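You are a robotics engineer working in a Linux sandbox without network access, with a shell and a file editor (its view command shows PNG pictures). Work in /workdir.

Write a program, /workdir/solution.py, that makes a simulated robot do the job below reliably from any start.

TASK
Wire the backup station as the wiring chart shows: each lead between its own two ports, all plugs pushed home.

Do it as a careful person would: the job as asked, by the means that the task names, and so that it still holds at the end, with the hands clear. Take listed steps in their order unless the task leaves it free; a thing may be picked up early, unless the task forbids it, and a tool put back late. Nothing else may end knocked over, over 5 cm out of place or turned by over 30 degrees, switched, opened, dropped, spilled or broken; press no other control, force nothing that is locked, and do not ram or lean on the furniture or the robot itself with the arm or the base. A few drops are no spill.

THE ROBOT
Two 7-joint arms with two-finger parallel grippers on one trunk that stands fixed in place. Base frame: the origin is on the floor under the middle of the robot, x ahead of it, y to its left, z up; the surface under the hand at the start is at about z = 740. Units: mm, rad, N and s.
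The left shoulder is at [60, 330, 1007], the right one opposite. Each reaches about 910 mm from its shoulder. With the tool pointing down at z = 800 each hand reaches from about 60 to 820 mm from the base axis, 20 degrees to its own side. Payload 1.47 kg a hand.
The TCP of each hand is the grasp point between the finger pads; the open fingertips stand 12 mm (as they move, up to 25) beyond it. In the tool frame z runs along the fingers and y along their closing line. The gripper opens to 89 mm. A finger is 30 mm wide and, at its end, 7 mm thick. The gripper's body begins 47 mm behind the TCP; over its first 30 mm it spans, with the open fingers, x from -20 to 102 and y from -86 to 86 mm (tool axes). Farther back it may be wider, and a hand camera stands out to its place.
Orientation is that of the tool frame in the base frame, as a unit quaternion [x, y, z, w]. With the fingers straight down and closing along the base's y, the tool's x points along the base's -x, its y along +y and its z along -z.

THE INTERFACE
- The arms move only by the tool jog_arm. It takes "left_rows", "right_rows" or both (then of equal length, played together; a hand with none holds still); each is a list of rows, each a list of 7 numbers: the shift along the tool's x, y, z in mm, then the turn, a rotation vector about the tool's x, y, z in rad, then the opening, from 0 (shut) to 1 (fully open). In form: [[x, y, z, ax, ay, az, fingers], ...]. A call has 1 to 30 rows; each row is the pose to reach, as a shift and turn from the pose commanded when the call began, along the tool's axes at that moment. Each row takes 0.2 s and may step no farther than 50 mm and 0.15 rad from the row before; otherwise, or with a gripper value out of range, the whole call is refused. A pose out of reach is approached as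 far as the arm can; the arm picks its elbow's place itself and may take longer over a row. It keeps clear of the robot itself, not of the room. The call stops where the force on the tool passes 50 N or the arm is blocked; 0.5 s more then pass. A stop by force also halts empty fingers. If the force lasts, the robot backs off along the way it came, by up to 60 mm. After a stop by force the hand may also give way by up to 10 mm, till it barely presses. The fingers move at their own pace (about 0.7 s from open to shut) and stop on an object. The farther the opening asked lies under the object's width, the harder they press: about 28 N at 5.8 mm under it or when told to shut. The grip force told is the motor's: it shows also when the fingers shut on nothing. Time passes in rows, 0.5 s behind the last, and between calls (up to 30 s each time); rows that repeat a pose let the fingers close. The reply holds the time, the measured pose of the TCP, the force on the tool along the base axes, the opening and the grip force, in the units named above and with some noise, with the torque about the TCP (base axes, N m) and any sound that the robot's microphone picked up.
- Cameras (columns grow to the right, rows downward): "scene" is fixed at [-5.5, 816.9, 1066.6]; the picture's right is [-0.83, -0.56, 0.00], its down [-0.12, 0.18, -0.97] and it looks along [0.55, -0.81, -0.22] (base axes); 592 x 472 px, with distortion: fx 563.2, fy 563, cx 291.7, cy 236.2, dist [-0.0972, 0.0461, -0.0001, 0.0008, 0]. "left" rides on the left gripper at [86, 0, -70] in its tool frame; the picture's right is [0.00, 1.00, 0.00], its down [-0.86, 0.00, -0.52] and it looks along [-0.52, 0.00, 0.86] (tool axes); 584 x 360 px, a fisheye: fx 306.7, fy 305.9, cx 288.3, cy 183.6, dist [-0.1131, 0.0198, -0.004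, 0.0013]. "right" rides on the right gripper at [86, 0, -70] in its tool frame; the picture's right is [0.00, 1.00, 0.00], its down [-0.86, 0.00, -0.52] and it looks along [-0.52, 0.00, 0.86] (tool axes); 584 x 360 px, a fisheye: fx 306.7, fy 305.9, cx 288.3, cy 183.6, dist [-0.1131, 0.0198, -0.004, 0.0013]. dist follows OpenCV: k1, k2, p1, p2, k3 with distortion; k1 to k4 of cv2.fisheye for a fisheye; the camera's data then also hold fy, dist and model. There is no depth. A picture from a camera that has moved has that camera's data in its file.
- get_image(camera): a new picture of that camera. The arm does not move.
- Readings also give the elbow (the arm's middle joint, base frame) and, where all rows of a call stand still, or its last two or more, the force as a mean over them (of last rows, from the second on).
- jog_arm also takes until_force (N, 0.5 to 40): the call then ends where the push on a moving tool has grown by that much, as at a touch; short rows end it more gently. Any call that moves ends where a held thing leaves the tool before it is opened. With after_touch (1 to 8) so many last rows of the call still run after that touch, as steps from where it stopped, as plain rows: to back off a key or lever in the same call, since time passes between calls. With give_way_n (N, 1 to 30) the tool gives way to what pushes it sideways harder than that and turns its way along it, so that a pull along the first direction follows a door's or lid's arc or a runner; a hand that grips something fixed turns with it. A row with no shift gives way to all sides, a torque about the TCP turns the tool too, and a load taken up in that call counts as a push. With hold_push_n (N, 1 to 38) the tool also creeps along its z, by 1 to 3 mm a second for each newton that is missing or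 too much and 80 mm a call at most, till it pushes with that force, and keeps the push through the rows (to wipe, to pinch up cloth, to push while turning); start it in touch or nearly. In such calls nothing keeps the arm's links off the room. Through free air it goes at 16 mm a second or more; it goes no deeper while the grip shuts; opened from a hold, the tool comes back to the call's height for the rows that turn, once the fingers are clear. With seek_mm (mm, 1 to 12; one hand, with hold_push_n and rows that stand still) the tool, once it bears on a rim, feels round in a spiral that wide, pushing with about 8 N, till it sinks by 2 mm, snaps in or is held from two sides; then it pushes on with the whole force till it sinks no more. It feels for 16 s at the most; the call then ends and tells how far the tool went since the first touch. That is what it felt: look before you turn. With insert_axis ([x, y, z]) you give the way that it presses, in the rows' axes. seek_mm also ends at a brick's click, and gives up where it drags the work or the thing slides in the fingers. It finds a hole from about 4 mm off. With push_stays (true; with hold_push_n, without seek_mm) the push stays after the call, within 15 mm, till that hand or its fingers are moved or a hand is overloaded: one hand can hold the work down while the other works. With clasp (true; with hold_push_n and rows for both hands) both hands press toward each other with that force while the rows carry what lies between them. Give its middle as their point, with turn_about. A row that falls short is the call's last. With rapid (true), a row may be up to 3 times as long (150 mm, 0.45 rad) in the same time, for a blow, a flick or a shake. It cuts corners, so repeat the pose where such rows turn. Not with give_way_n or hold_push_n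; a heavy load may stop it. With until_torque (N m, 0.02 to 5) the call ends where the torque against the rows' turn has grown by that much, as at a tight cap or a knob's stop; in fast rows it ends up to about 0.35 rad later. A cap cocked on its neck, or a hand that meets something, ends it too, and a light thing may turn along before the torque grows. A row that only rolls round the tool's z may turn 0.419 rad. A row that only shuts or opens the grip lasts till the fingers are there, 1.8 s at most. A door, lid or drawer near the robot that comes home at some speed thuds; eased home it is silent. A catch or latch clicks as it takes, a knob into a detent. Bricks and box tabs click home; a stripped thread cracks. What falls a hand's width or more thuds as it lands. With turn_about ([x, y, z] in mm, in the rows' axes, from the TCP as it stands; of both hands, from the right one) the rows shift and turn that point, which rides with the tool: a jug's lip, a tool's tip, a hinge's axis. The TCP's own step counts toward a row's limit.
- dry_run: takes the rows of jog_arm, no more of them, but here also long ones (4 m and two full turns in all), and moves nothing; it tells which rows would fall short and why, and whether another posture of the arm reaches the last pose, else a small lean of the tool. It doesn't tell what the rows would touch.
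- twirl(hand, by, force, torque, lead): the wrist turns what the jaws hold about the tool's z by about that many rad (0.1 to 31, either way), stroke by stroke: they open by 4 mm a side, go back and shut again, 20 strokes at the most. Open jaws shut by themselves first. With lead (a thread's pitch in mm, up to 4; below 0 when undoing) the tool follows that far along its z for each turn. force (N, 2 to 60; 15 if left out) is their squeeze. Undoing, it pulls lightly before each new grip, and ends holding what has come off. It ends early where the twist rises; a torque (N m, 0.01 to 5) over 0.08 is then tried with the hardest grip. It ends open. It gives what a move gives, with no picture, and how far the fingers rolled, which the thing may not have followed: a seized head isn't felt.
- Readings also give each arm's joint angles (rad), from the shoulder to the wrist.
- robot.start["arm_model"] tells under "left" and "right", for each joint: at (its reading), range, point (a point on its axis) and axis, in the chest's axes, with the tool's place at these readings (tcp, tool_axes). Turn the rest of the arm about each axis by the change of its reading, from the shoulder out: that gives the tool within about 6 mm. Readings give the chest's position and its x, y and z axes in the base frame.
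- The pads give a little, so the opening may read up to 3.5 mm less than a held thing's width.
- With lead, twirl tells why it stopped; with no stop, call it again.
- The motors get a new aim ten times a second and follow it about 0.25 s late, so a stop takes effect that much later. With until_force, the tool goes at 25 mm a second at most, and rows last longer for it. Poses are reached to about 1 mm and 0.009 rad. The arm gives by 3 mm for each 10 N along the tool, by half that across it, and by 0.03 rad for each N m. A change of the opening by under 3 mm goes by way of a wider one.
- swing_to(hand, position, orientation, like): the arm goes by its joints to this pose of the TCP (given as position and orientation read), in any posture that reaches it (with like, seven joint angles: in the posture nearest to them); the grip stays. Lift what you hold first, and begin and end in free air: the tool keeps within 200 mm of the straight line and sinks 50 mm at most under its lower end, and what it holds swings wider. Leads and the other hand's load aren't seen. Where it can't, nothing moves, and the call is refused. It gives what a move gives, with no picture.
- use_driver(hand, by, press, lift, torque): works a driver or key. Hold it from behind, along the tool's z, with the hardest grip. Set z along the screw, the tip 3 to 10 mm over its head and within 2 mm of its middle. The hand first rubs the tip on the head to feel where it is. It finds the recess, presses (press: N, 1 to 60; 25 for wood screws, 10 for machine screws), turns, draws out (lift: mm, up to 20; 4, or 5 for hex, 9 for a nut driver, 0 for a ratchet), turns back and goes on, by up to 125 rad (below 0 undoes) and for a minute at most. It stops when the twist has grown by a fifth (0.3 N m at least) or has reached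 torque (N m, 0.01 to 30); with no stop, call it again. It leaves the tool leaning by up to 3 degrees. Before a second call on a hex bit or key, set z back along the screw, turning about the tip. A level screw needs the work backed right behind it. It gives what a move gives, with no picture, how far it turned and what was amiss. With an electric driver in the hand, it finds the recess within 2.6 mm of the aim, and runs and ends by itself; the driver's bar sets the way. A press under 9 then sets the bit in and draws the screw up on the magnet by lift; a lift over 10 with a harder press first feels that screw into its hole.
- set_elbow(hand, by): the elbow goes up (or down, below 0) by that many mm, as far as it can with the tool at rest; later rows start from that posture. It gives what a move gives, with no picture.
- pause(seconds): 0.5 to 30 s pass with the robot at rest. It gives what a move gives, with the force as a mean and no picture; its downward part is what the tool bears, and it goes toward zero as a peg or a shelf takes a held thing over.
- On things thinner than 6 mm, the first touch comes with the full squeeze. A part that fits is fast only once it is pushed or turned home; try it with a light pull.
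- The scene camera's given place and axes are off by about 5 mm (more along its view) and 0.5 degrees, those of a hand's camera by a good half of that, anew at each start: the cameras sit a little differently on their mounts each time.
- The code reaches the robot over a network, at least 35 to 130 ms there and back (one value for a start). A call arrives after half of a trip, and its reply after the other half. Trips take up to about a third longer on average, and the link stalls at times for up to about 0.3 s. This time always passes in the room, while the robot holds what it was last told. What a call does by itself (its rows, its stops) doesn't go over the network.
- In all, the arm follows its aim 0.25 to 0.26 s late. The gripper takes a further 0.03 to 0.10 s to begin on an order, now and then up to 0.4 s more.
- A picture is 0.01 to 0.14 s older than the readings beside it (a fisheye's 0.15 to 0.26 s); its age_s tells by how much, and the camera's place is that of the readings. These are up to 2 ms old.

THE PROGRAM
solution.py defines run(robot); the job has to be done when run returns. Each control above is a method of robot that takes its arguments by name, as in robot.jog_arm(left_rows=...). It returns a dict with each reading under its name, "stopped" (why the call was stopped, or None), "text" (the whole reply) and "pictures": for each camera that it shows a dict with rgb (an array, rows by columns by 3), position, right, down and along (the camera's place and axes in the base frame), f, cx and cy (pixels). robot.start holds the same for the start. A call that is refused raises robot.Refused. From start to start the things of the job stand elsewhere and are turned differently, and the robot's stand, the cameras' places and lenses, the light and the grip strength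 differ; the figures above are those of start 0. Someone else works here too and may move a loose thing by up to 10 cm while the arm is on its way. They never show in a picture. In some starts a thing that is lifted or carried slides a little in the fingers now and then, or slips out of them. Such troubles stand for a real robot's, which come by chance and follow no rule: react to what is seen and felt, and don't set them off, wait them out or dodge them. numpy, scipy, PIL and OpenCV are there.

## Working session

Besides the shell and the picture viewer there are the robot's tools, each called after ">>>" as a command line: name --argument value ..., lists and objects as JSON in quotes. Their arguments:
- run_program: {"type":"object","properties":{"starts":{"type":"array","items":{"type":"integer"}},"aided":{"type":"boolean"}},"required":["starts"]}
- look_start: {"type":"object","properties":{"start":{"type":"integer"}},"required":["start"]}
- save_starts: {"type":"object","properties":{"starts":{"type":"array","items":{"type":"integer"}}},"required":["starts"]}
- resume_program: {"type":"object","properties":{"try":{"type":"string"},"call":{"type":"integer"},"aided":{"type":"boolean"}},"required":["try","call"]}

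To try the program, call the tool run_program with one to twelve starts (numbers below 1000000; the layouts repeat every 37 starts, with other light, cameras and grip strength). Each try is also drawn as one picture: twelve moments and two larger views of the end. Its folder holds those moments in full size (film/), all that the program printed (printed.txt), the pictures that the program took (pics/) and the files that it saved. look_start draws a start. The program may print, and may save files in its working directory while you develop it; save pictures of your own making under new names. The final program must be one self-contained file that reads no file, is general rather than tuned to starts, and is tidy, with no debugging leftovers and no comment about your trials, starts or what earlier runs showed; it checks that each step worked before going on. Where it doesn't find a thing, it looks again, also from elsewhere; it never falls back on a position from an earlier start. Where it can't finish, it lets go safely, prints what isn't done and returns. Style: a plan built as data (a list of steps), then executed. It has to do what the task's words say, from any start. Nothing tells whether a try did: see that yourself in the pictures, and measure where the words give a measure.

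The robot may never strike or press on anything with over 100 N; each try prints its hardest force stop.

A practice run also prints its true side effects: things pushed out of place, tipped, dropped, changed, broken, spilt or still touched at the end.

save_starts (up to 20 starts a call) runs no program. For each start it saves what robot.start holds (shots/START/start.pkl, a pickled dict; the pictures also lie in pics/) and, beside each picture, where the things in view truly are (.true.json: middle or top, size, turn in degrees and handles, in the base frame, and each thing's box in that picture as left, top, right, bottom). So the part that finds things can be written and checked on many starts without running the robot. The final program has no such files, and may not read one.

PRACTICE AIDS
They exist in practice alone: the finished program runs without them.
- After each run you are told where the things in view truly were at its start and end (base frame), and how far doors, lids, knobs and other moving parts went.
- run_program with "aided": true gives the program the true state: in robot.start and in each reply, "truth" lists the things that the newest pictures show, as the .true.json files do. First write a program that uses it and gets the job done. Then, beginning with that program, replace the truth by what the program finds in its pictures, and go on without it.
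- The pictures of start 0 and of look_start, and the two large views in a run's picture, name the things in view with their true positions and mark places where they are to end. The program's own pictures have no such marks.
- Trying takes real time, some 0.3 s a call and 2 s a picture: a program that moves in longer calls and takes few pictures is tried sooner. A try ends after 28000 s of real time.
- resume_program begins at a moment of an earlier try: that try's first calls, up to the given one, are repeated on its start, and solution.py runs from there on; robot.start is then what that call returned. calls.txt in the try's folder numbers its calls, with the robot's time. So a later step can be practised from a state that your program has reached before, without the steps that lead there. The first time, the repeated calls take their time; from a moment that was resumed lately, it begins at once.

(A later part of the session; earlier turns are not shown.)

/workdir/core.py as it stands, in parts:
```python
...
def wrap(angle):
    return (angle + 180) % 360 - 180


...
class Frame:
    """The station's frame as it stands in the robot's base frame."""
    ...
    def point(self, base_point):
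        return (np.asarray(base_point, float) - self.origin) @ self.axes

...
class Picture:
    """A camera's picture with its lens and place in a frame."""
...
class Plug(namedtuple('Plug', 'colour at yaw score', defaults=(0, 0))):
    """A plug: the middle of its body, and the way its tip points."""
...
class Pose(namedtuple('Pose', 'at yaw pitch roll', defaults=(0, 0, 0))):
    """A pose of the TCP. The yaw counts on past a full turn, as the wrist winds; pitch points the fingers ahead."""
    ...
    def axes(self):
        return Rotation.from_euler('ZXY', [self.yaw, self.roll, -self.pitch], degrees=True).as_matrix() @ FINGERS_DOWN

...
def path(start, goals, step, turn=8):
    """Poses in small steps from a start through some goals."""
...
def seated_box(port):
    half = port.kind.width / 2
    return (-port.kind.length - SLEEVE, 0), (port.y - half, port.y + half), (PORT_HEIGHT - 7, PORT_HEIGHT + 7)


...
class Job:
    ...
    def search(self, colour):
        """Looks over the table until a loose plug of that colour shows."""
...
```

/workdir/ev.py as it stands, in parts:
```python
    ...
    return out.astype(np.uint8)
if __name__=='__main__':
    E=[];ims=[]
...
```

>>> run_program --starts '[0,15,16,19,12,24]' --aided true

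```text
start 0: the program ran to its end; ended at 392 s after 322 calls; force stops 0; side effects: none; picture: runs/008_start0/film.png
truly, at the start (base frame, mm): blue lead middle [454.0, 259.0, 742.0]; blue plug middle [409.0, 393.0, 745.0], turned 8.0 degrees; blue plug middle [462.0, 400.0, 745.0], turned 8.0 degrees; yellow lead middle [383.0, 116.0, 743.0]; yellow plug middle [393.0, 239.0, 745.0], turned 8.0 degrees; yellow plug middle [446.0, 247.0, 745.0], turned 8.0 degrees; white lead middle [473.0, -30.0, 742.0]; white plug middle [412.0, 98.0, 745.0], turned 15.0 degrees; white plug middle [465.0, 112.0, 745.0], turned 15.0 degrees; red lead middle [425.0, -289.0, 742.0]; red plug middle [419.0, -147.0, 746.0], turned -9.0 degrees; red plug middle [473.0, -155.0, 746.0], turned -9.0 degrees; black lead middle [312.0, -223.0, 742.0]; black plug middle [324.0, -81.0, 746.0], turned -16.0 degrees; black plug middle [376.0, -96.0, 746.0], turned -16.0 degrees
truly, at the end (base frame, mm): blue lead middle [453.0, 231.0, 766.0]; blue plug middle [532.0, 375.0, 777.0], turned -90.0 degrees; blue plug middle [532.0, 91.0, 777.0], turned -91.0 degrees; yellow lead middle [404.0, 213.0, 758.0]; yellow plug middle [532.0, 254.0, 776.0], turned -88.0 degrees; yellow plug middle [532.0, 153.0, 776.0], turned -90.0 degrees; white lead middle [470.0, -73.0, 756.0]; white plug middle [532.0, 29.0, 777.0], turned -90.0 degrees; white plug middle [532.0, -140.0, 777.0], turned -90.0 degrees; red lead middle [417.0, -182.0, 755.0]; red plug middle [533.0, -33.0, 776.0], turned -89.0 degrees; red plug middle [533.0, -314.0, 776.0], turned -90.0 degrees; black lead middle [413.0, -292.0, 758.0]; black plug middle [533.0, -376.0, 777.0], turned -90.0 degrees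; black plug middle [533.0, -210.0, 777.0], turned -90.0 degrees
connect: no grip reaches the black plug
connect: no grip reaches the black plug
connect: no grip reaches the black plug
10 of 10 plugs are home.

start 15: the program ran to its end; ended at 612 s after 517 calls; force stops 0; side effects: none; picture: runs/008_start15/film.png
truly, at the start (base frame, mm): blue lead middle [336.0, 305.0, 742.0]; blue plug middle [328.0, 449.0, 745.0], turned -8.0 degrees; blue plug middle [381.0, 437.0, 745.0], turned -6.0 degrees; yellow lead middle [380.0, 181.0, 743.0]; yellow plug middle [340.0, 317.0, 746.0], turned 2.0 degrees; yellow plug middle [398.0, 322.0, 745.0], turned 4.0 degrees; white lead middle [499.0, -54.0, 742.0]; white plug middle [479.0, 86.0, 745.0], turned -3.0 degrees; white plug middle [533.0, 84.0, 745.0], turned -3.0 degrees; red lead middle [490.0, -146.0, 743.0]; red plug middle [451.0, -19.0, 746.0], turned 21.0 degrees; red plug middle [501.0, 0.0, 746.0], turned 21.0 degrees; black lead middle [391.0, -118.0, 742.0]; black plug middle [318.0, 4.0, 746.0], turned 20.0 degrees; black plug middle [369.0, 22.0, 746.0], turned 20.0 degrees
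truly, at the end (base frame, mm): blue lead middle [413.0, 282.0, 761.0]; blue plug middle [532.0, 425.0, 777.0], turned -90.0 degrees; blue plug middle [532.0, 141.0, 777.0], turned -90.0 degrees; yellow lead middle [396.0, 255.0, 756.0]; yellow plug middle [532.0, 305.0, 777.0], turned -90.0 degrees; yellow plug middle [532.0, 203.0, 776.0], turned -90.0 degrees; white lead middle [477.0, -91.0, 750.0]; white plug middle [532.0, -90.0, 777.0], turned -90.0 degrees; white plug middle [531.0, 82.0, 745.0], turned -11.0 degrees; red lead middle [465.0, -146.0, 765.0]; red plug middle [533.0, 17.0, 776.0], turned 91.0 degrees; red plug middle [532.0, -264.0, 776.0], turned -91.0 degrees; black lead middle [384.0, -339.0, 763.0]; black plug middle [533.0, -326.0, 775.0], turned -93.0 degrees; black plug middle [415.0, -383.0, 746.0], turned 125.0 degrees
connect: the black plug did not go into power station 12 V
connect: the black plug did not go into monitor DC IN
connect: no grip reaches the black plug
connect: no grip reaches the black plug
connect: the white plug is not where it was seen
connect: no loose white plug is to be seen
connect: no loose white plug is to be seen
connect: no grip reaches the black plug
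connect: no grip reaches the black plug
connect: no grip reaches the black plug
connect: no loose white plug is to be seen
connect: no loose white plug is to be seen
connect: no loose white plug is to be seen
Not done: the black lead is not in monitor DC IN.
Not done: the white lead is not in hub VIDEO.
8 of 10 plugs are home.

start 16: the program ran to its end; ended at 606 s after 481 calls; force stops 0; side effects: none; picture: runs/008_start16/film.png
truly, at the start (base frame, mm): blue lead middle [444.0, 281.0, 744.0]; blue plug middle [429.0, 420.0, 745.0], turned -1.0 degrees; blue plug middle [483.0, 418.0, 745.0], turned -5.0 degrees; yellow lead middle [442.0, 202.0, 742.0]; yellow plug middle [391.0, 335.0, 745.0], turned 9.0 degrees; yellow plug middle [445.0, 343.0, 745.0], turned 7.0 degrees; white lead middle [488.0, -41.0, 743.0]; white plug middle [475.0, 80.0, 745.0], turned -18.0 degrees; white plug middle [523.0, 70.0, 745.0], turned -13.0 degrees; red lead middle [550.0, -253.0, 742.0]; red plug middle [507.0, -118.0, 746.0], turned 7.0 degrees; red plug middle [561.0, -112.0, 746.0], turned 7.0 degrees; black lead middle [443.0, -97.0, 744.0]; black plug middle [497.0, -27.0, 746.0], turned 9.0 degrees; black plug middle [550.0, -19.0, 746.0], turned 9.0 degrees
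truly, at the end (base frame, mm): blue lead middle [475.0, 283.0, 760.0]; blue plug middle [582.0, 425.0, 777.0], turned -89.0 degrees; blue plug middle [582.0, 141.0, 777.0], turned -90.0 degrees; yellow lead middle [479.0, 257.0, 760.0]; yellow plug middle [582.0, 305.0, 776.0], turned -89.0 degrees; yellow plug middle [582.0, 203.0, 776.0], turned -90.0 degrees; white lead middle [465.0, -27.0, 752.0]; white plug middle [582.0, 78.0, 776.0], turned -88.0 degrees; white plug middle [582.0, -90.0, 775.0], turned -90.0 degrees; red lead middle [468.0, -184.0, 750.0]; red plug middle [581.0, -86.0, 748.0], turned -51.0 degrees; red plug middle [583.0, -264.0, 776.0], turned -91.0 degrees; black lead middle [455.0, -147.0, 756.0]; black plug middle [582.0, -161.0, 774.0], turned -88.0 degrees; black plug middle [495.0, -189.0, 749.0], turned -63.0 degrees
connect: no grip reaches the black plug
connect: no grip reaches the black plug
connect: no grip reaches the black plug
connect: the black plug did not go into power station 12 V
connect: the black plug is not where it was seen
connect: the grip on the black plug reads 3.1 mm
Not done: the black lead is not in power station 12 V.
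9 of 10 plugs are home.

start 19: the program ran to its end; ended at 530 s after 638 calls; force stops 0; side effects: none; picture: runs/008_start19/film.png
truly, at the start (base frame, mm): blue lead middle [594.0, 246.0, 744.0]; blue plug middle [505.0, 335.0, 745.0], turned 34.0 degrees; blue plug middle [550.0, 365.0, 745.0], turned 34.0 degrees; yellow lead middle [552.0, 134.0, 742.0]; yellow plug middle [540.0, 270.0, 745.0], turned 4.0 degrees; yellow plug middle [594.0, 273.0, 745.0], turned 4.0 degrees; white lead middle [612.0, 54.0, 742.0]; white plug middle [604.0, 195.0, 745.0], turned -8.0 degrees; white plug middle [658.0, 188.0, 745.0], turned -8.0 degrees; red lead middle [578.0, -356.0, 743.0]; red plug middle [512.0, -214.0, 746.0], turned 19.0 degrees; red plug middle [599.0, -225.0, 746.0], turned 8.0 degrees; black lead middle [549.0, -277.0, 742.0]; black plug middle [467.0, -158.0, 746.0], turned 24.0 degrees; black plug middle [519.0, -140.0, 746.0], turned 23.0 degrees
truly, at the end (base frame, mm): blue lead middle [591.0, 160.0, 770.0]; blue plug middle [682.0, 43.0, 777.0], turned -94.0 degrees; blue plug middle [682.0, 325.0, 777.0], turned -90.0 degrees; yellow lead middle [550.0, 120.0, 754.0]; yellow plug middle [681.0, 204.0, 776.0], turned -85.0 degrees; yellow plug middle [680.0, 98.0, 777.0], turned -76.0 degrees; white lead middle [596.0, -81.0, 761.0]; white plug middle [682.0, -189.0, 776.0], turned 88.0 degrees; white plug middle [682.0, -20.0, 777.0], turned -91.0 degrees; red lead middle [578.0, -356.0, 743.0]; red plug middle [512.0, -214.0, 746.0], turned 19.0 degrees; red plug middle [599.0, -225.0, 746.0], turned 8.0 degrees; black lead middle [549.0, -277.0, 742.0]; black plug middle [467.0, -158.0, 746.0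], turned 24.0 degrees; black plug middle [519.0, -140.0, 746.0], turned 23.0 degrees
connect: no grip reaches the red plug
connect: no grip reaches the red plug
connect: no grip reaches the red plug
connect: no grip reaches the red plug
connect: no grip reaches the red plug
connect: no grip reaches the red plug
connect: no grip reaches the black plug
connect: no grip reaches the black plug
connect: no grip reaches the black plug
connect: no grip reaches the black plug
connect: no grip reaches the black plug
connect: no grip reaches the black plug
connect: the white plug did not go into monitor VIDEO
connect: the grip on the white plug reads 11.1 mm
connect: no grip reaches the red plug
connect: no grip reaches the red plug
connect: no grip reaches the red plug
connect: no grip reaches the red plug
connect: no grip reaches the red plug
connect: no grip reaches the red plug
connect: no grip reaches the black plug
connect: no grip reaches the black plug
connect: no grip reaches the black plug
connect: no grip reaches the black plug
connect: no grip reaches the black plug
connect: no grip reaches the black plug
Not done: the red lead is not in power station 19 V.
Not done: the red lead is not in hub DC IN.
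Not done: the black lead is not in power station 12 V.
Not done: the black lead is not in monitor DC IN.
6 of 10 plugs are home.

start 12: the program ran to its end; ended at 28 s after 21 calls; force stops 0; side effects: none; picture: runs/008_start12/film.png
truly, at the start (base frame, mm): blue lead middle [443.0, 523.0, 742.0]; blue plug middle [318.0, 589.0, 745.0], turned 51.0 degrees; blue plug middle [352.0, 631.0, 745.0], turned 51.0 degrees; yellow lead middle [254.0, 434.0, 740.0]; yellow plug middle [195.0, 562.0, 745.0], turned 14.0 degrees; yellow plug middle [248.0, 575.0, 745.0], turned 14.0 degrees; white lead middle [535.0, 347.0, 743.0]; white plug middle [442.0, 454.0, 745.0], turned 30.0 degrees; white plug middle [488.0, 481.0, 746.0], turned 30.0 degrees; red lead middle [715.0, 145.0, 742.0]; red plug middle [627.0, 254.0, 746.0], turned 34.0 degrees; red plug middle [669.0, 278.0, 746.0], turned 20.0 degrees; black lead middle [598.0, 148.0, 742.0]; black plug middle [487.0, 242.0, 746.0], turned 42.0 degrees; black plug middle [534.0, 271.0, 746.0], turned 36.0 degrees
truly, at the end (base frame, mm): blue lead middle [443.0, 523.0, 742.0]; blue plug middle [318.0, 589.0, 745.0], turned 51.0 degrees; blue plug middle [352.0, 631.0, 745.0], turned 51.0 degrees; yellow lead middle [254.0, 434.0, 740.0]; yellow plug middle [195.0, 562.0, 745.0], turned 14.0 degrees; yellow plug middle [248.0, 575.0, 745.0], turned 14.0 degrees; white lead middle [535.0, 347.0, 743.0]; white plug middle [442.0, 454.0, 745.0], turned 30.0 degrees; white plug middle [488.0, 481.0, 746.0], turned 30.0 degrees; red lead middle [715.0, 145.0, 742.0]; red plug middle [627.0, 254.0, 746.0], turned 34.0 degrees; red plug middle [669.0, 278.0, 746.0], turned 20.0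 degrees; black lead middle [598.0, 148.0, 742.0]; black plug middle [487.0, 242.0, 746.0], turned 42.0 degrees; black plug middle [534.0, 271.0, 746.0], turned 36.0 degrees
survey: no hand reaches the place to look from
survey: no hand reaches the place to look from
survey: no hand reaches the place to look from
Not done: nothing is wired.

start 24: the program ran to its end; ended at 485 s after 510 calls; force stops 0; side effects: none; picture: runs/008_start24/film.png
truly, at the start (base frame, mm): blue lead middle [735.0, 416.0, 777.0]; blue plug middle [705.0, 362.0, 746.0], turned 10.0 degrees; blue plug middle [758.0, 370.0, 745.0], turned 11.0 degrees; yellow lead middle [517.0, -36.0, 742.0]; yellow plug middle [475.0, 82.0, 745.0], turned 25.0 degrees; yellow plug middle [524.0, 105.0, 745.0], turned 25.0 degrees; white lead middle [630.0, -230.0, 742.0]; white plug middle [616.0, -90.0, 745.0], turned -5.0 degrees; white plug middle [670.0, -94.0, 745.0], turned -6.0 degrees; red lead middle [609.0, -393.0, 743.0]; red plug middle [619.0, -251.0, 747.0], turned -14.0 degrees; red plug middle [671.0, -265.0, 746.0], turned -15.0 degrees; black lead middle [513.0, -289.0, 742.0]; black plug middle [467.0, -155.0, 746.0], turned 8.0 degrees; black plug middle [520.0, -147.0, 746.0], turned 8.0 degrees
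truly, at the end (base frame, mm): blue lead middle [735.0, 416.0, 777.0]; blue plug middle [705.0, 362.0, 746.0], turned 10.0 degrees; blue plug middle [758.0, 370.0, 745.0], turned 11.0 degrees; yellow lead middle [552.0, 125.0, 757.0]; yellow plug middle [682.0, 155.0, 777.0], turned -90.0 degrees; yellow plug middle [682.0, 53.0, 776.0], turned -90.0 degrees; white lead middle [593.0, -190.0, 760.0]; white plug middle [682.0, -239.0, 777.0], turned -91.0 degrees; white plug middle [682.0, -71.0, 777.0], turned -90.0 degrees; red lead middle [567.0, -278.0, 756.0]; red plug middle [682.0, -133.0, 776.0], turned -89.0 degrees; red plug middle [683.0, -414.0, 776.0], turned -90.0 degrees; black lead middle [511.0, -291.0, 742.0]; black plug middle [467.0, -155.0, 746.0], turned 8.0 degrees; black plug middle [518.0, -150.0, 746.0], turned 10.0 degrees
connect: no grip reaches the black plug
connect: no grip reaches the black plug
connect: no grip reaches the black plug
connect: no grip reaches the black plug
connect: no grip reaches the black plug
connect: no grip reaches the black plug
connect: a finger came down on something beside the white plug
connect: the white plug did not go into monitor VIDEO
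connect: the left hand fell short: out of reach
connect: no grip reaches the blue plug
connect: no grip reaches the blue plug
connect: no grip reaches the blue plug
connect: no grip reaches the blue plug
connect: no grip reaches the blue plug
connect: no grip reaches the blue plug
connect: no grip reaches the black plug
connect: no grip reaches the black plug
connect: no grip reaches the black plug
connect: no grip reaches the black plug
connect: no grip reaches the black plug
connect: no grip reaches the black plug
connect: no grip reaches the blue plug
connect: no grip reaches the blue plug
connect: no grip reaches the blue plug
connect: no grip reaches the blue plug
connect: no grip reaches the blue plug
connect: no grip reaches the blue plug
Not done: the black lead is not in power station 12 V.
Not done: the black lead is not in monitor DC IN.
Not done: the blue lead is not in hub USB 2.
Not done: the blue lead is not in card station DATA.
6 of 10 plugs are home.
```

```bash
cd /workdir; ls runs/008_start0 | head; head -n 95 runs/008_start0/log.txt | cut -c1-260
```

```text
calls.txt
film
film.png
log.txt
pics
pics.pkl
printed.txt
solution.py
find_station
  frame [ 5.47e+02 -1.00e-01  7.40e+02] 0.2 
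read_chart
      #1 t5.4 r [-246.3 -497.6  259.4]y-35p-0r0 F[-0. -0. -0.] w88.8 ez1157 q7 -2.349 
      #3 t7.7 l [-139.    44.6  289.9]y0p58r-0 F[-1.  0.  1.] w88.6 ez1285 q7 -1.405 
      #4 PIC 0 ['read_chart', 'execute']
survey
      #6 t10.6 l [-186.1  328.7  222.6]y0p0r-0 F[0. 1. 1.] w88.6 ez1259 q7 -2.786 
      #7 PIC 1 ['look', 'survey']
      #9 t14.9 l [-182.9  -91.1  227.7]y0p0r-0 F[ 1. -0.  0.] w88.6 ez1287 q7 -2.203 
      #10 PIC 2 ['look', 'survey']
  frame [5.467e+02 2.000e-01 7.400e+02] 0.15 {'red': ['red@[-128.3 -144.8]/81/s0.90', 'red@[ -74.3 -153. ]/81/s0.90'], 'black': ['black@[-222.8  -78.5]/74/s0.90', 'black@[-170.9  -93.7]/74/s0.90'], 'white': ['white@[-135.1  100.2]/105/s0.90', 'white@[-82.1 114
feel_table
      #12 t18.2 l [-192.2  -40.5   94.4]y-0p-0r0 F[1. 0. 0.] w88.6 ez1281 q7 -2.262 
      #13 t19.0 l [-190.1  -39.8   58.1]y-0p-0r0 F[ 0. -1.  0.] w29.6 ez1275 q7 -2.295 
      #14 t20.8 l [-191.   -38.9   29.3]y-0p0r-0 F[-0.  1.  0.] w29.6 ez1265 q7 -2.306 {'until_force': 4}
      #15 t22.5 l [-190.9  -39.7   24.9]y-0p0r-0 F[ 0. -0.  1.] w29.6 ez1264 q7 -2.306 {'until_force': 4} stopped in row 6 (left hand): the force on the tool changed by as much as was asked; the commanded pose now lies on the row's line, as far along as the to
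      #16 t23.5 l [-191.8  -37.5   96.5]y-0p0r-0 F[-0.  0. -0.] w29.6 ez1283 q7 -2.274 
  frame [5.467e+02 2.000e-01 7.406e+02] 0.15 
connect red power station 19 V
choose_grip red@[ -74.3 -153. ]/81/s0.90 power station 19 V
      #17 t27.7 l [-247.5  498.4  259.5]y35p-0r-0 F[-0.  0.  0.] w29.6 ez1226 q7 -2.62 
      #18 dry right hand would fall short: row 4, 5, 6, 7, 8 (row 4: joint 2, 7 at its end (1 is at the shoulder); short by 17.0 mm and 1.152 rad; another posture of the arm reaches th
      #19 dry right hand would fall short: row 4, 5, 6, 7, 8 (row 4: joint 2, 7 at its end (1 is at the shoulder); short by 18.0 mm and 1.187 rad; another posture of the arm reaches th
      #20 dry right hand would fall short: row 4, 5, 6, 7, 8 (row 4: joint 2, 7 at its end (1 is at the shoulder); short by 18.0 mm and 1.222 rad; another posture of the arm reaches th
      #21 dry right hand would fall short: row 4, 5, 6, 7, 8 (row 4: joint 2, 7 at its end (1 is at the shoulder); short by 17.0 mm and 1.117 rad; another posture of the arm reaches th
      #22 dry right hand would fall short: row 4, 5, 6, 7, 8 (row 4: joint 2, 7 at its end (1 is at the shoulder); short by 17.0 mm and 1.152 rad; another posture of the arm reaches th
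      #23 dry right hand would fall short: row 4, 5, 6, 7, 8 (row 4: joint 2, 7 at its end (1 is at the shoulder); short by 18.0 mm and 1.257 rad; another posture of the arm reaches th
      #24 dry right hand would fall short: row 4, 5, 6, 7, 8 (row 4: joint 2, 7 at its end (1 is at the shoulder); short by 18.0 mm and 1.187 rad; another posture of the arm reaches th
      #25 dry right hand would fall short: row 4, 5, 6, 7, 8 (row 4: joint 2, 7 at its end (1 is at the shoulder); short by 18.0 mm and 1.187 rad; another posture of the arm reaches th
  -> choose_grip Grip(left [ -76.2 -164.8   29.2]y81p14r0 turn0 home=[ -28.  -303.4   56.1]y0p14r-30)
look_closely red@[ -74.3 -153. ]/81/s0.90 Grip(left [ -76.2 -164.8   29.2]y81p14r0 turn0 home=[ -28.  -303.4   56.1]y0p14r-30)
      #27 t33.3 l [ -72.8 -166.8  123.7]y81p6r0 F[ 0. -1. -0.] w21.7 ez1176 q7 -0.77 
      #28 PIC 3 ['look', 'look_closely']
  -> look_closely (view,red@[ -73.9 -153.4]/81/s0.90)
choose_grip red@[ -73.9 -153.4]/81/s0.90 power station 19 V
      #29 t38.4 l [-246.2  498.   260.7]y81p0r0 F[ 1.  0. -0.] w21.7 ez1237 q7 -1.874 
      #30 dry right hand would fall short: row 4, 5, 6, 7, 8 (row 4: joint 2, 7 at its end (1 is at the shoulder); short by 17.0 mm and 1.152 rad; another posture of the arm reaches th
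      #31 dry right hand would fall short: row 4, 5, 6, 7, 8 (row 4: joint 2, 7 at its end (1 is at the shoulder); short by 18.0 mm and 1.187 rad; another posture of the arm reaches th
      #32 dry right hand would fall short: row 4, 5, 6, 7, 8 (row 4: joint 2, 7 at its end (1 is at the shoulder); short by 18.0 mm and 1.222 rad; another posture of the arm reaches th
      #33 dry right hand would fall short: row 4, 5, 6, 7, 8 (row 4: joint 2, 7 at its end (1 is at the shoulder); short by 17.0 mm and 1.117 rad; another posture of the arm reaches th
      #34 dry right hand would fall short: row 4, 5, 6, 7, 8 (row 4: joint 2, 7 at its end (1 is at the shoulder); short by 17.0 mm and 1.152 rad; another posture of the arm reaches th
      #35 dry right hand would fall short: row 4, 5, 6, 7, 8 (row 4: joint 2, 7 at its end (1 is at the shoulder); short by 18.0 mm and 1.257 rad; another posture of the arm reaches th
      #36 dry right hand would fall short: row 4, 5, 6, 7, 8 (row 4: joint 2, 7 at its end (1 is at the shoulder); short by 18.0 mm and 1.187 rad; another posture of the arm reaches th
      #37 dry right hand would fall short: row 4, 5, 6, 7, 8 (row 4: joint 2, 7 at its end (1 is at the shoulder); short by 18.0 mm and 1.187 rad; another posture of the arm reaches th
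  -> choose_grip Grip(left [ -75.8 -165.2   29.2]y81p14r0 turn0 home=[ -28.  -303.4   56.1]y0p14r-30)
pick red@[ -73.9 -153.4]/81/s0.90 Grip(left [ -75.8 -165.2   29.2]y81p14r0 turn0 home=[ -28.  -303.4   56.1]y0p14r-30)
      #39 t44.0 l [ -76.9 -166.2   90.7]y81p14r0 F[-0. -0. -0.] w21.7 ez1143 q7 -0.71 
      #40 t45.0 l [ -77.1 -165.5   44.9]y81p14r0 F[-0.  0.  0.] w21.7 ez1130 q7 -0.689 
      #41 t45.7 l [ -74.6 -165.5   45.2]y81p14r0 F[-1.  1. -0.] w21.7 ez1129 q7 -0.695 
      #42 t46.5 l [ -74.8 -165.4   46.8]y81p14r-0 F[-0. -1. -1.] w21.7 ez1131 q7 -0.681 
      #43 t49.0 l [ -74.5 -166.1   29.3]y81p14r-0 F[0. 1. 0.] w21.7 ez1124 q7 -0.677 {'until_force': 4}
      #44 t50.2 l [ -74.3 -166.1   29.7]y81p14r-0 F[-0.  0.  0.] w12.0 ez1124 q7 -0.677 
insert power station 19 V Grip(left [ -75.8 -165.2   29.2]y81p14r0 turn0 home=[ -28.  -303.4   56.1]y0p14r-30)
      #45 t52.2 l [ -73.5 -165.7   95.3]y81p14r-0 F[1. 0. 0.] w12.0 ez1143 q7 -0.702 
      #46 t55.6 l [ -67.7 -303.8   96.1]y-0p14r-30 F[-0.  0.  1.] w12.0 ez1150 q7 -1.758 
      #47 t57.4 l [ -68.9 -303.7   57.5]y0p14r-30 F[-0.  0.  0.] w12.0 ez1135 q7 -1.731 
      #48 PIC 4 ['insert', 'connect']
      #49 t58.7 l [ -42.9 -302.5   57.7]y-0p14r-30 F[-0.  1. -0.] w12.0 ez1119 q7 -1.803 
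      #50 t59.5 l [ -45.1 -304.    56.4]y0p14r-30 F[-0.  1.  0.] w12.0 ez1117 q7 -1.803 
      #51 t63.7 l [ -23.4 -303.3   57.1]y0p10r-27 F[-1. -0. -1.] w12.0 ez1096 q7 -1.963 {'hold_push_n': 20, 'seek_mm': 4} the left tool went since the first touch: [8.3, 0.5, 1.5] heard: snap stopped in row 5 (left hand): it sank and bears again, or is held fr
      #52 t64.9 l [ -23.4 -303.3   57.2]y0p10r-27 F[-0.  0. -1.] w22.7 ez1096 q7 -1.963 
      #53 t66.5 l [ -24.5 -304.1   89.9]y0p10r-27 F[-0. -0. -1.] w22.7 ez1112 q7 -1.965 
      #54 t67.6 l [ -20.6 -302.2  174.4]y1p10r-27 F[0. 0. 0.] w22.7 ez1141 q7 -1.995 
      #55 t68.6 l [-104.6 -314.6  174.6]y0p0r-30 F[1. 0. 0.] w22.7 ez1164 q7 -2.007 
      #56 t69.7 l [-104.4 -314.2  168.3]y-0p0r-30 F[1. 0. 1.] w22.7 ez1161 q7 -2.011 
      #57 PIC 5 ['look', 'connect']
connect red hub DC IN
choose_grip red@[-127.8 -145.2]/81/s0.90 hub DC IN
  -> choose_grip Grip(left [-129.3 -154.6   28.1]y81p8r0 turn0 home=[-25.5 -32.   58.1]y0p8r0)
look_closely red@[-127.8 -145.2]/81/s0.90 Grip(left [-129.3 -154.6   28.1]y81p8r0 turn0 home=[-25.5 -32.   58.1]y0p8r0)
      #59 t75.0 l [-128.9 -155.5  124.1]y81p-0r0 F[ 0. -0.  1.] w21.6 ez1227 q7 -0.661 
      #60 PIC 6 ['look', 'look_closely']
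  -> look_closely (view,red@[-129.4 -154.4]/65/s0.90)
choose_grip red@[-129.4 -154.4]/65/s0.90 hub DC IN
  -> choose_grip Grip(left [-133.4 -162.9   28.1]y65p8r0 turn0 home=[-25.5 -32.   58.1]y0p8r0)
pick red@[-129.4 -154.4]/65/s0.90 Grip(left [-133.4 -162.9   28.1]y65p8r0 turn0 home=[-25.5 -32.   58.1]y0p8r0)
      #62 t77.7 l [-133.1 -164.5   93.8]y65p8r-0 F[0. 0. 1.] w21.6 ez1203 q7 -0.812 
      #63 t78.7 l [-132.6 -162.8   43.6]y65p8r-0 F[ 1. -1.  1.] w21.6 ez1186 q7 -0.785 
      #64 t79.5 l [-133.5 -162.6   45. ]y65p8r1 F[-0. -1.  0.] w21.6 ez1186 q7 -0.796 
      #65 t81.9 l [-134.4 -162.9   28.5]y65p8r1 F[0. 0. 1.] w21.6 ez1178 q7 -0.785 {'until_force': 4}
      #66 t83.1 l [-134.4 -162.9   28.6]y64p8r0 F[-0.  0. -0.] w12.1 ez1178 q7 -0.792 
insert hub DC IN Grip(left [-133.4 -162.9   28.1]y65p8r0 turn0 home=[-25.5 -32.   58.1]y0p8r0)
      #67 t84.3 l [-134.8 -163.    95.4]y64p8r0 F[0. 1. 0.] w12.1 ez1202 q7 -0.826 
      #68 t86.8 l [-67.5 -31.9  95.7]y0p8r-0 F[ 1. -0.  0.] w12.1 ez1255 q7 -2.086 
      #69 t87.8 l [-69.6 -32.7  60.7]y0p8r0 F[-0. -0.  1.] w12.1 ez1241 q7 -2.032 
      #70 PIC 7 ['insert', 'connect']
      #71 t89.2 l [-43.  -33.8  61.1]y0p8r0 F[-0.  1.  0.] w12.1 ez1230 q7 -2.07 
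      #72 t90.0 l [-41.1 -32.2  58. ]y-0p8r-0 F[ 0. -1. -1.] w12.1 ez1233 q7 -2.07 
      #73 t90.8 l [-43.5 -30.6  58. ]y0p8r0 F[-0. -1. -1.] w12.1 ez1233 q7 -2.073 
      #74 t94.9 l [-21.4 -33.2  59.8]y-0p6r0 F[-1. -1. -0.] w12.1 ez1218 q7 -2.145 {'hold_push_n': 20, 'seek_mm': 4} the left tool went since the first touch: [6.9, -0.2, 0.9] heard: snap stopped in row 5 (left hand): it sank and bears again, or is held from t
      #75 t96.1 l [-21.4 -33.2  59.8]y-0p6r0 F[-0.  1.  0.] w22.8 ez1218 q7 -2.145 
      #76 t96.8 l [-23.6 -31.   94.8]y-0p5r0 F[ 1.  0. -1.] w22.8 ez1230 q7 -2.175 
      #77 t97.7 l [-22.6 -31.1 134.9]y-0p6r0 F[1. 0. 0.] w22.8 ez1243 q7 -2.21 
      #78 t99.0 l [-103.5  -31.6  171. ]y-0p0r-0 F[-0. -2.  0.] w22.8 ez1275 q7 -2.234 
```

```bash
cd /workdir; grep -n dry runs/008_start0/log.txt | head -5 | cut -c1-220; echo; grep dry runs/008_start19/log.txt | head -8 | cut -c1-220; echo; tail -n 12 runs/008_start12/log.txt | cut -c1-220; grep -h frame runs/008*/log.txt | cut -c1-40 | paste - - -
```

```text
23:      #18 dry right hand would fall short: row 4, 5, 6, 7, 8 (row 4: joint 2, 7 at its end (1 is at the shoulder); short by 17.0 mm and 1.152 rad; another posture of the arm reaches th
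24:      #19 dry right hand would fall short: row 4, 5, 6, 7, 8 (row 4: joint 2, 7 at its end (1 is at the shoulder); short by 18.0 mm and 1.187 rad; another posture of the arm reaches th
25:      #20 dry right hand would fall short: row 4, 5, 6, 7, 8 (row 4: joint 2, 7 at its end (1 is at the shoulder); short by 18.0 mm and 1.222 rad; another posture of the arm reaches th
26:      #21 dry right hand would fall short: row 4, 5, 6, 7, 8 (row 4: joint 2, 7 at its end (1 is at the shoulder); short by 17.0 mm and 1.117 rad; another posture of the arm reaches th
27:      #22 dry right hand would fall short: row 4, 5, 6, 7, 8 (row 4: joint 2, 7 at its end (1 is at the shoulder); short by 17.0 mm and 1.152 rad; another posture of the arm reaches th

      #18 dry right hand would fall short: row 4, 5, 6, 7, 8 (row 4: joint 7 at its end (1 is at the shoulder); short by 18.0 mm and 0.873 rad; another posture of the arm reaches the l
      #19 dry right hand would fall short: row 4, 5, 6, 7, 8, 9 (row 4: joint 7 at its end (1 is at the shoulder); short by 26.0 mm and 1.676 rad; another posture of the arm reaches th
      #20 dry right hand would fall short: row 4, 5, 6, 7, 8, 9 (row 4: joint 2, 7 at its end (1 is at the shoulder); short by 26.0 mm and 1.693 rad; another posture of the arm reaches
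      #21 dry right hand would fall short: row 4, 5, 6, 7, 8 (row 4: joint 7 at its end (1 is at the shoulder); short by 18.0 mm and 0.855 rad; another posture of the arm reaches the l
      #22 dry right hand would fall short: row 4, 5, 6, 7 (row 4: joint 7 at its end (1 is at the shoulder); short by 18.0 mm and 0.873 rad; another posture of the arm reaches the last
      #23 dry right hand would fall short: row 4, 5, 6, 7, 8, 9 (row 4: joint 2, 7 at its end (1 is at the shoulder); short by 27.0 mm and 1.71 rad; another posture of the arm reaches 
      #24 dry right hand would fall short: row 4, 5, 6, 7, 8, 9 (row 4: joint 7 at its end (1 is at the shoulder); short by 26.0 mm and 1.676 rad; another posture of the arm reaches th
      #25 dry right hand would fall short: row 4, 5, 6, 7, 8, 9 (row 4: joint 7 at its end (1 is at the shoulder); short by 26.0 mm and 1.676 rad; another posture of the arm reaches th

survey
      #15 t25.4 l [-185.4  330.   225.6]y-0p0r-0 F[ 0.  0. -1.] w88.7 ez1265 q7 2.8 
      #16 PIC 2 ['look', 'survey']
      #17 dry left hand would fall short: row 2 (row 2: joint 7 at its end (1 is at the shoulder); short by 34.0 mm and 0.0 rad; another posture of the arm reaches the last pose)
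  !! survey no hand reaches the place to look from
recover
survey
      #19 t27.1 l [-185.4  330.   225.6]y-0p0r-0 F[-0. -0.  0.] w88.7 ez1265 q7 2.8 
      #20 PIC 3 ['look', 'survey']
      #21 dry left hand would fall short: row 2 (row 2: joint 7 at its end (1 is at the shoulder); short by 34.0 mm and 0.0 rad; another posture of the arm reaches the last pose)
  !! survey no hand reaches the place to look from
recover
  frame [ 5.47e+02 -1.00e-01  7.40e+02] 	  frame [5.467e+02 2.000e-01 7.400e+02] 	  frame [5.467e+02 2.000e-01 7.406e+02] 
  frame [596.1 456.7 740. ] 45.08 	  frame [546.4  49.2 740. ] -0.02 	  frame [546.5  49.6 740. ] 0.02 {'red':
  frame [546.5  49.6 740.7] 0.02 	  frame [595.1  50.8 740. ] 0.13 	  frame [595.   50.2 740. ] 0.06 {'red':
  frame [595.   50.2 740.7] 0.06 	  frame [697.  -53.9 740. ] 0.04 	  frame [696. -53. 740.] -0.1 {'red': ['
  frame [696.  -53.  740.6] -0.1 	  frame [ 696.3 -101.2  740. ] 0.52 	  frame [ 696.8 -100.9  740. ] 0.41 {'re
  frame [ 696.8 -100.9  740.9] 0.41 		
```

```bash
cd /workdir; cat > lg.py <<'E'
import sys,re
# lg.py run pattern before after : compact log excerpts
L=[l.rstrip() for l in open(f'runs/{sys.argv[1]}/log.txt') if ' dry ' not in l]
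def short(l):
    l=re.sub(r'stopped in row (\d+) \(\w+ hand\): ',r'STOP\1 ',l);l=re.sub(r'; the commanded.*','',l);l=l.replace('the force on the tool changed by as much as was asked','force').replace("{'until_force': 4}",'G').replace('it sank and bears again, or is held from two sides','sank').replace("'hold_push_n': 20, 'seek_mm': ",'seek')
    l=re.sub(r'the \w+ tool went since the first touch','went',l);l=re.sub(r' +',' ',l);l=re.sub(r' ez\d+ q7 \S+','',l) if len(sys.argv)<6 else l
    return l[:230]
b,a=int(sys.argv[3]),int(sys.argv[4]);last=-1
for i,l in enumerate(L):
    if re.search(sys.argv[2],l):
        if max(i-b,last+1)>last+1 and (a or b): print('...')
        for j in range(max(i-b,last+1),min(len(L),i+a+1)): print(short(L[j]));last=j
E
for s in 15 16 19 24; do echo == $s; python lg.py 008_start$s 'seek_mm|^insert' 0 0 | grep -v -A0 'XXX' | cut -c1-200 | paste - - | grep -v snap; done; python lg.py 008_start19 '!! insert' 26 0
```

```text
== 15
 #126 t167.2 l [ -27.7 -367.2 60.4]y-0p27r-14 F[1. 0. 0.] w0.0 {seek8} went: [10.4, 4.3, -0.7] STOP5 the held thing left the tool	insert power station 12 V Grip(left [-227.5 -68.3 30.4]y109p27r0 turn0 home=[ -33.3 -370.7 59.6]y0p27r-15)
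 #193 t260.3 r [ -29.8 -207.1 60.1]y-1p15r-2 F[-7. -9. -6.] w12.2 {seek4} went: [6.2, 1.6, 1.2]	 #197 t268.4 r [ -30. -208. 63.1]y-0p16r-2 F[-1. -0. -1.] w11.9 {seek8} went: [5.8, -0.4, 3.9] STOP5 sank
== 16
insert power station 12 V Grip(right [-111.5 -170.8 28.1]y-273p8r0 turn0 home=[ -25.5 -377. 58.1]y-360p8r0)	 #411 t494.9 r [ -23. -376.3 63.5]y-360p4r0 F[-1. -0. -1.] w11.9 {seek4} went: [5.7, -0.3, 4.1] STOP5 sank
 #415 t515.6 r [ -21.8 -375.6 62.5]y-362p-0r1 F[-1. -3. -1.] w11.9 {seek8} went: [5.4, 0.7, 1.3]	
== 19
insert monitor VIDEO Grip(left [-180.1 53.1 30.4]y143p27r0 turn0 home=[ -34.3 -141. 60.9]y0p27r0)	 #234 t132.7 l [ -36.3 -138.1 62.3]y-0p26r2 F[-6. -0. 0.] w21.4 {seek4} left hand out of reach, approached as far as the arm can: row 5 (row 5: the arm is stretched; short by 0.0 mm and 0.0 rad) went:
 #239 t154.5 l [ -38.8 -141. 64.3]y-0p26r2 F[-7. 2. -0.] w20.8 {seek8} left hand out of reach, approached as far as the arm can: row 5 (row 5: the arm is stretched; short by 0.0 mm and 0.0 rad) went: 	insert monitor VIDEO Grip(right [-231.2 244.6 28.1]y67p8r0 turn0 home=[ -26.5 -141. 58.6]y0p8r0)
== 24
insert monitor VIDEO Grip(right [-77.5 -8.4 29.9]y-107p20r0 turn0 home=[ -31.5 -141. 60.4]y0p20r0)	 #246 t234.4 r [ -38.8 -135.8 61.1]y-0p16r-0 F[-8. -1. 2.] w21.3 {seek4} went: [7.6, 3.8, 2.2] STOP5 sank
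 #250 t241.1 r [ -39.3 -136.4 60.6]y-1p17r-1 F[-7. 0. 3.] w21.3 {seek8} went: [3.1, 2.0, 1.8] STOP5 sank	insert monitor VIDEO Grip(right [-157.6 14.8 28.1]y-115p8r0 turn0 home=[ -26.5 -141. 58.6]y0p8r0)
insert hub VIDEO Grip(left [-126.9 6.1 29.2]y60p14r0 turn0 home=[-29. 30. 59.7]y0p14r0)	 #314 t359.8 l [-23.2 29.5 60.9]y-1p5r3 F[-1. -0. 0.] w21.6 {seek4} left hand out of reach, approached as far as the arm can: row 5 (row 5: the arm is stretched; short by 0.0 mm and 0.0 rad) went: [12
...
choose_grip white@[-195.5 64.7]/143/s0.90 monitor VIDEO
 #216 t96.5 l [-399.4 551.5 260.6]y82p0r-0 F[-1. 0. -0.] w31.0
 -> choose_grip Grip(left [-180.1 53.1 30.4]y143p27r0 turn0 home=[ -34.3 -141. 60.9]y0p27r0)
pick white@[-195.5 64.7]/143/s0.90 Grip(left [-180.1 53.1 30.4]y143p27r0 turn0 home=[ -34.3 -141. 60.9]y0p27r0)
 #222 t101.2 l [-182.6 52.9 95.9]y143p27r0 F[-1. 1. 0.] w31.0
 #223 t102.3 l [-182.5 54.9 48.6]y143p27r0 F[-1. -0. -1.] w31.0
 #224 t103.8 l [-179.8 53.2 47.4]y143p27r-0 F[ 0. -1. 0.] w31.0
 #225 t106.2 l [-179.9 52.6 31.1]y143p27r-0 F[ 0. -1. -0.] w31.0 G
 #226 t107.4 l [-179.9 52.7 31.2]y143p27r-0 F[-0. 0. 0.] w21.4
insert monitor VIDEO Grip(left [-180.1 53.1 30.4]y143p27r0 turn0 home=[ -34.3 -141. 60.9]y0p27r0)
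 #227 t108.6 l [-180.7 51.9 95.5]y143p27r-0 F[0. 0. 0.] w21.4
 #228 t112.9 l [ -76.3 -142.6 95.3]y-0p27r0 F[ 0. -0. -1.] w21.4
 #229 t113.9 l [ -75.2 -141.9 62.9]y-0p27r0 F[-0. 0. 0.] w21.4
 #230 PIC 5 ['insert', 'connect']
 #231 t115.2 l [ -51.6 -142. 62.6]y-0p27r0 F[-0. -1. 0.] w21.4
 #232 t116.0 l [ -51.8 -141.1 62.8]y-0p27r-0 F[ 1. -0. -1.] w21.4
 #233 t116.7 l [ -51.2 -140.8 61.3]y-0p27r-0 F[ 0. -0. -0.] w21.4
 #234 t132.7 l [ -36.3 -138.1 62.3]y-0p26r2 F[-6. -0. 0.] w21.4 {seek4} left hand out of reach, approached as far as the arm can: row 5 (row 5: the arm is stretched; short by 0.0 mm and 0.0 rad) went: [3.7, 4.1, 2.4]
 #235 t134.0 l [ -46.1 -136.6 63.3]y0p27r2 F[-1. -1. 0.] w21.4
 #236 t135.0 l [ -47.8 -140.4 62.8]y0p27r0 F[ 1. 0. -0.] w21.4
 #237 t135.8 l [ -51.3 -140.2 60.3]y0p27r-0 F[-1. -0. 0.] w21.4
 #238 t136.5 l [ -52.4 -141. 63.7]y0p26r0 F[0. 1. 0.] w21.4
 #239 t154.5 l [ -38.8 -141. 64.3]y-0p26r2 F[-7. 2. -0.] w20.8 {seek8} left hand out of reach, approached as far as the arm can: row 5 (row 5: the arm is stretched; short by 0.0 mm and 0.0 rad) went: [0.4, 1.7, 2.1]
 #240 t155.7 l [ -46.8 -141.3 67.2]y0p27r2 F[-0. 0. -0.] w20.8
 #241 t156.7 l [ -53.9 -141.2 63.5]y-0p26r2 F[-0. 0. -0.] w20.8
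 #242 t157.6 l [ -78.5 -140.4 63.6]y0p26r2 F[ 0. 0. -1.] w20.8
 !! insert the white plug did not go into monitor VIDEO
```

```bash
cd /workdir; cat > dat.py <<'E'
import core as C, numpy as np, pickle, glob, cv2, os, json
np.set_printoptions(precision=1,suppress=True,linewidth=170)
def load(run):
    """Pictures of a run with their meta data."""
    M=pickle.load(open(f'/workdir/runs/{run}/pics.pkl','rb'))
    files=[f for f in sorted(glob.glob(f'/workdir/runs/{run}/pics/*.png'),key=lambda f:int(os.path.basename(f).split('_')[0])) if '/000_' not in f]
    for k,(m,f) in enumerate(zip(M,files)): m['file']=f;m['k']=k;m['run']=run
    return M[:len(files)]
def pic(m):
    d=dict(m['data'],rgb=cv2.imread(m['file'])[:,:,::-1].copy())
    return C.Picture(d,C.Frame(*m['frame']),m['shift'],m['opening'])
def boxes(m): return C.FIXTURES+[C.seated_box(p) for p in C.PORTS if p.name in m['filled']]
def truth(m):
    F=C.Frame(*m['frame'])
    return [(t['name'].split()[0],F.point(t['centre']),C.wrap(t['yaw']+90-F.yaw),t) for t in m['things'] if 'plug' in t['name']]
def sheet(ims,cols=3,name='v/a.png'):
    h=max(i.shape[0] for i in ims);w=max(i.shape[1] for i in ims)
    ims=[cv2.copyMakeBorder(np.ascontiguousarray(i),0,h-i.shape[0],0,w-i.shape[1],0) for i in ims]
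    while len(ims)%cols: ims.append(ims[0]*0)
    cv2.imwrite(name,np.vstack([np.hstack(ims[i:i+cols]) for i in range(0,len(ims),cols)]))
def label(im,t):
    im=np.ascontiguousarray(im);cv2.putText(im,t,(3,14),0,0.5,(0,255,255),1);return im
if __name__=='__main__':
    import sys
    ims=[]
    for a in sys.argv[1:]:
        run,ks=a.split(':');M=load(run)
        for k in ks.split(','): ims.append(label(cv2.imread(M[int(k)]['file']),f"{run[4:]} {k} {M[int(k)]['stack'][0]}"))
    sheet(ims)
E
cat > t3.py <<'E'
from dat import *
import sys,re
for run in sys.argv[1:]:
    M=load(run);log=open(f'runs/{run}/log.txt').read()
    for m in M:
        if m['stack'][0]!='insert': continue
        p=pic(m);plug,taken=m['load'];plug=C.Plug(*plug);taken=C.Pose(*taken)
        T=[t for t in truth(m) if t[0]==plug.colour and np.linalg.norm(t[1]-p.tcp)<45]
        after=log[log.index(f"PIC {m['k']} "):];s=re.search(r'seek_mm.*',after).group(0);went=re.search(r'touch: (\[.*?\])',s)
        if not T: print(run[4:],m['k'],plug.colour,'none');continue
        c,at,yaw,t=T[0];exp=p.tcp+p.tool_axes@(taken.axes.T@(plug.at-taken.at)*(1,0,1))
        print(run[4:],m['k'],c,'pitch',round(taken.pitch),'err',at+[1.7,0,0]-exp,'yaw',round((yaw+90)%180-90),'tilt',t['tilt'],went and went.group(1),'SNAP' if 'snap' in s else '----')
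E
python t3.py 008_start0 008_start15 008_start16 008_start19 008_start24
```

```text
start0 4 red pitch 14 err [-0.5  0.4  0.3] yaw 1 tilt 91 [8.3, 0.5, 1.5] SNAP
start0 7 red pitch 8 err [ 0.1 -0.2 -0.6] yaw 1 tilt 90 [6.9, -0.2, 0.9] SNAP
start0 11 black pitch 14 err [ 0.2  0.1 -0.7] yaw 1 tilt 90 [9.1, -0.7, 0.4] SNAP
start0 14 white pitch 8 err [ 0.4 -0.1 -0.5] yaw 1 tilt 90 [7.8, 0.3, 1.5] SNAP
start0 17 white pitch 8 err [ 0.3 -0.4  0.1] yaw 1 tilt 90 [7.4, -0.3, 1.3] SNAP
start0 20 yellow pitch 8 err [-0.3 -0.3  0.3] yaw 1 tilt 90 [9.6, -1.6, 2.5] SNAP
start0 23 yellow pitch 8 err [ 0.4  0.1 -1. ] yaw 1 tilt 90 [9.8, -2.3, 3.1] SNAP
start0 26 blue pitch 8 err [ 0.2  0.  -0.3] yaw 1 tilt 90 [7.4, -0.1, 1.5] SNAP
start0 29 blue pitch 8 err [ 0.5  0.  -0.9] yaw 1 tilt 90 [7.5, 0.0, 1.4] SNAP
start0 32 black pitch 8 err [ 0.4  0.4 -0.9] yaw 0 tilt 90 [7.8, 0.1, 1.4] SNAP
start15 5 red pitch 8 err [ 0.  -0.7 -0.4] yaw 1 tilt 90 [7.9, -0.4, 1.6] SNAP
start15 8 red pitch 8 err [ 1.6  0.1 -0.4] yaw 0 tilt 90 [7.6, -0.1, 1.1] SNAP
start15 11 black pitch 27 err [ 0.9  0.4 -0.5] yaw 0 tilt 90 [11.3, -0.3, 0.6] SNAP
start15 13 black pitch 27 err [ 0.9  0.1 -0.1] yaw -1 tilt 91 [9.1, -0.5, 0.9] SNAP
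start15 16 black pitch 20 err [1.  0.2 1.8] yaw -9 tilt 80 [6.2, 1.6, 1.2] ----
start15 19 white pitch 8 err [0.5 0.1 0.4] yaw 0 tilt 90 [7.7, -0.1, 1.6] SNAP
start15 35 yellow pitch 8 err [ 0.   0.4 -0.5] yaw 0 tilt 90 [8.0, -0.4, 1.7] SNAP
start15 38 yellow pitch 8 err [ 0.1 -0.3 -0.1] yaw 0 tilt 90 [7.0, 0.1, 1.4] SNAP
start15 41 blue pitch 8 err [ 0.3  0.3 -0.8] yaw 1 tilt 90 [7.7, -0.1, 2.1] SNAP
start15 44 blue pitch 8 err [ 1.2 -0.1 -0.4] yaw 0 tilt 90 [8.1, 0.0, 1.8] SNAP
start16 5 red pitch 8 err [ 1.8 -0.8 -0.2] yaw 0 tilt 90 [7.7, 0.1, 1.4] SNAP
start16 9 red pitch 8 err [-0.   0.3 -0.4] yaw 1 tilt 90 [7.4, -0.3, 1.3] SNAP
start16 14 black pitch 15 err [ 1.7  0.7 -0.2] yaw 4 tilt 89 [9.5, -1.3, 2.5] SNAP
start16 17 white pitch 14 err [ 0.5 -0.5 -0.2] yaw 1 tilt 89 [7.7, -0.2, 1.4] SNAP
start16 20 white pitch 8 err [ 0.5 -0.1  0.4] yaw 0 tilt 90 [7.0, -0.2, 1.7] SNAP
start16 24 yellow pitch 8 err [ 1.5 -0.1  0.1] yaw 1 tilt 90 [7.5, -0.3, 1.7] SNAP
start16 27 yellow pitch 8 err [ 1.5  0.3 -0.1] yaw 0 tilt 90 [10.0, -2.6, 2.5] SNAP
start16 30 blue pitch 8 err [-0.1 -0.1 -0.1] yaw 1 tilt 90 [8.0, -0.4, 1.5] SNAP
start16 33 blue pitch 8 err [ 1.1  0.3 -0.5] yaw 0 tilt 90 [7.9, 0.2, 2.0] SNAP
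start16 38 black pitch 8 err [ 1.8 -0.4  2.3] yaw -10 tilt 80 [5.7, -0.3, 4.1] ----
start19 5 white pitch 27 err [-0.4 -0.2  0.3] yaw 1 tilt 90 [3.7, 4.1, 2.4] ----
start19 9 white pitch 8 err [-0.7  0.1 -0.8] yaw 1 tilt 90 [10.0, 2.6, 2.8] SNAP
start19 14 white pitch 8 err [-0.6 -0.5  0.1] yaw -1 tilt 90 [7.6, -1.5, 1.4] SNAP
start19 17 yellow pitch 2 err [ 0.5 -0.1 -0.7] yaw 0 tilt 90 [8.5, 0.5, 1.8] SNAP
start19 20 yellow pitch 8 err [ 0.5  0.6 -0.1] yaw 0 tilt 90 [7.8, 0.5, 1.7] SNAP
start19 24 blue pitch 8 err [0.4 1.  0.8] yaw 2 tilt 90 [10.2, 1.5, 3.7] SNAP
start19 27 blue pitch 8 err [ 0.5  0.4 -0.3] yaw 1 tilt 90 [10.1, 2.1, 2.0] SNAP
start24 5 red pitch 8 err [-0.2 -0.4 -0.6] yaw 0 tilt 90 [8.0, -0.1, 1.2] SNAP
start24 10 red pitch 8 err [-0.6 -0.2 -0.4] yaw 1 tilt 89 [8.2, 0.8, 1.3] SNAP
start24 15 white pitch 20 err [ 0.6 -0.3 -0.4] yaw -1 tilt 90 [7.6, 3.8, 2.2] ----
start24 17 white pitch 8 err [ 3.9 -0.2  2.4] yaw 1 tilt 87 [6.9, -2.1, 5.1] ----
start24 20 white pitch 14 err [-0.1 -0.6  1.9] yaw -1 tilt 92 [12.3, 0.0, 1.0] SNAP
start24 22 yellow pitch 8 err [ 0.5 -0.1 -0. ] yaw 1 tilt 90 [7.8, -0.3, 1.9] SNAP
start24 25 yellow pitch 8 err [ 0.2  0.2 -0.1] yaw 1 tilt 90 [9.7, -2.9, 2.5] SNAP
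```

```bash
cd /workdir; python dat.py 008_start15:14,15,16 008_start16:36,37,38 008_start24:14,15,16,17,18,19
```

```text
(no output)
```

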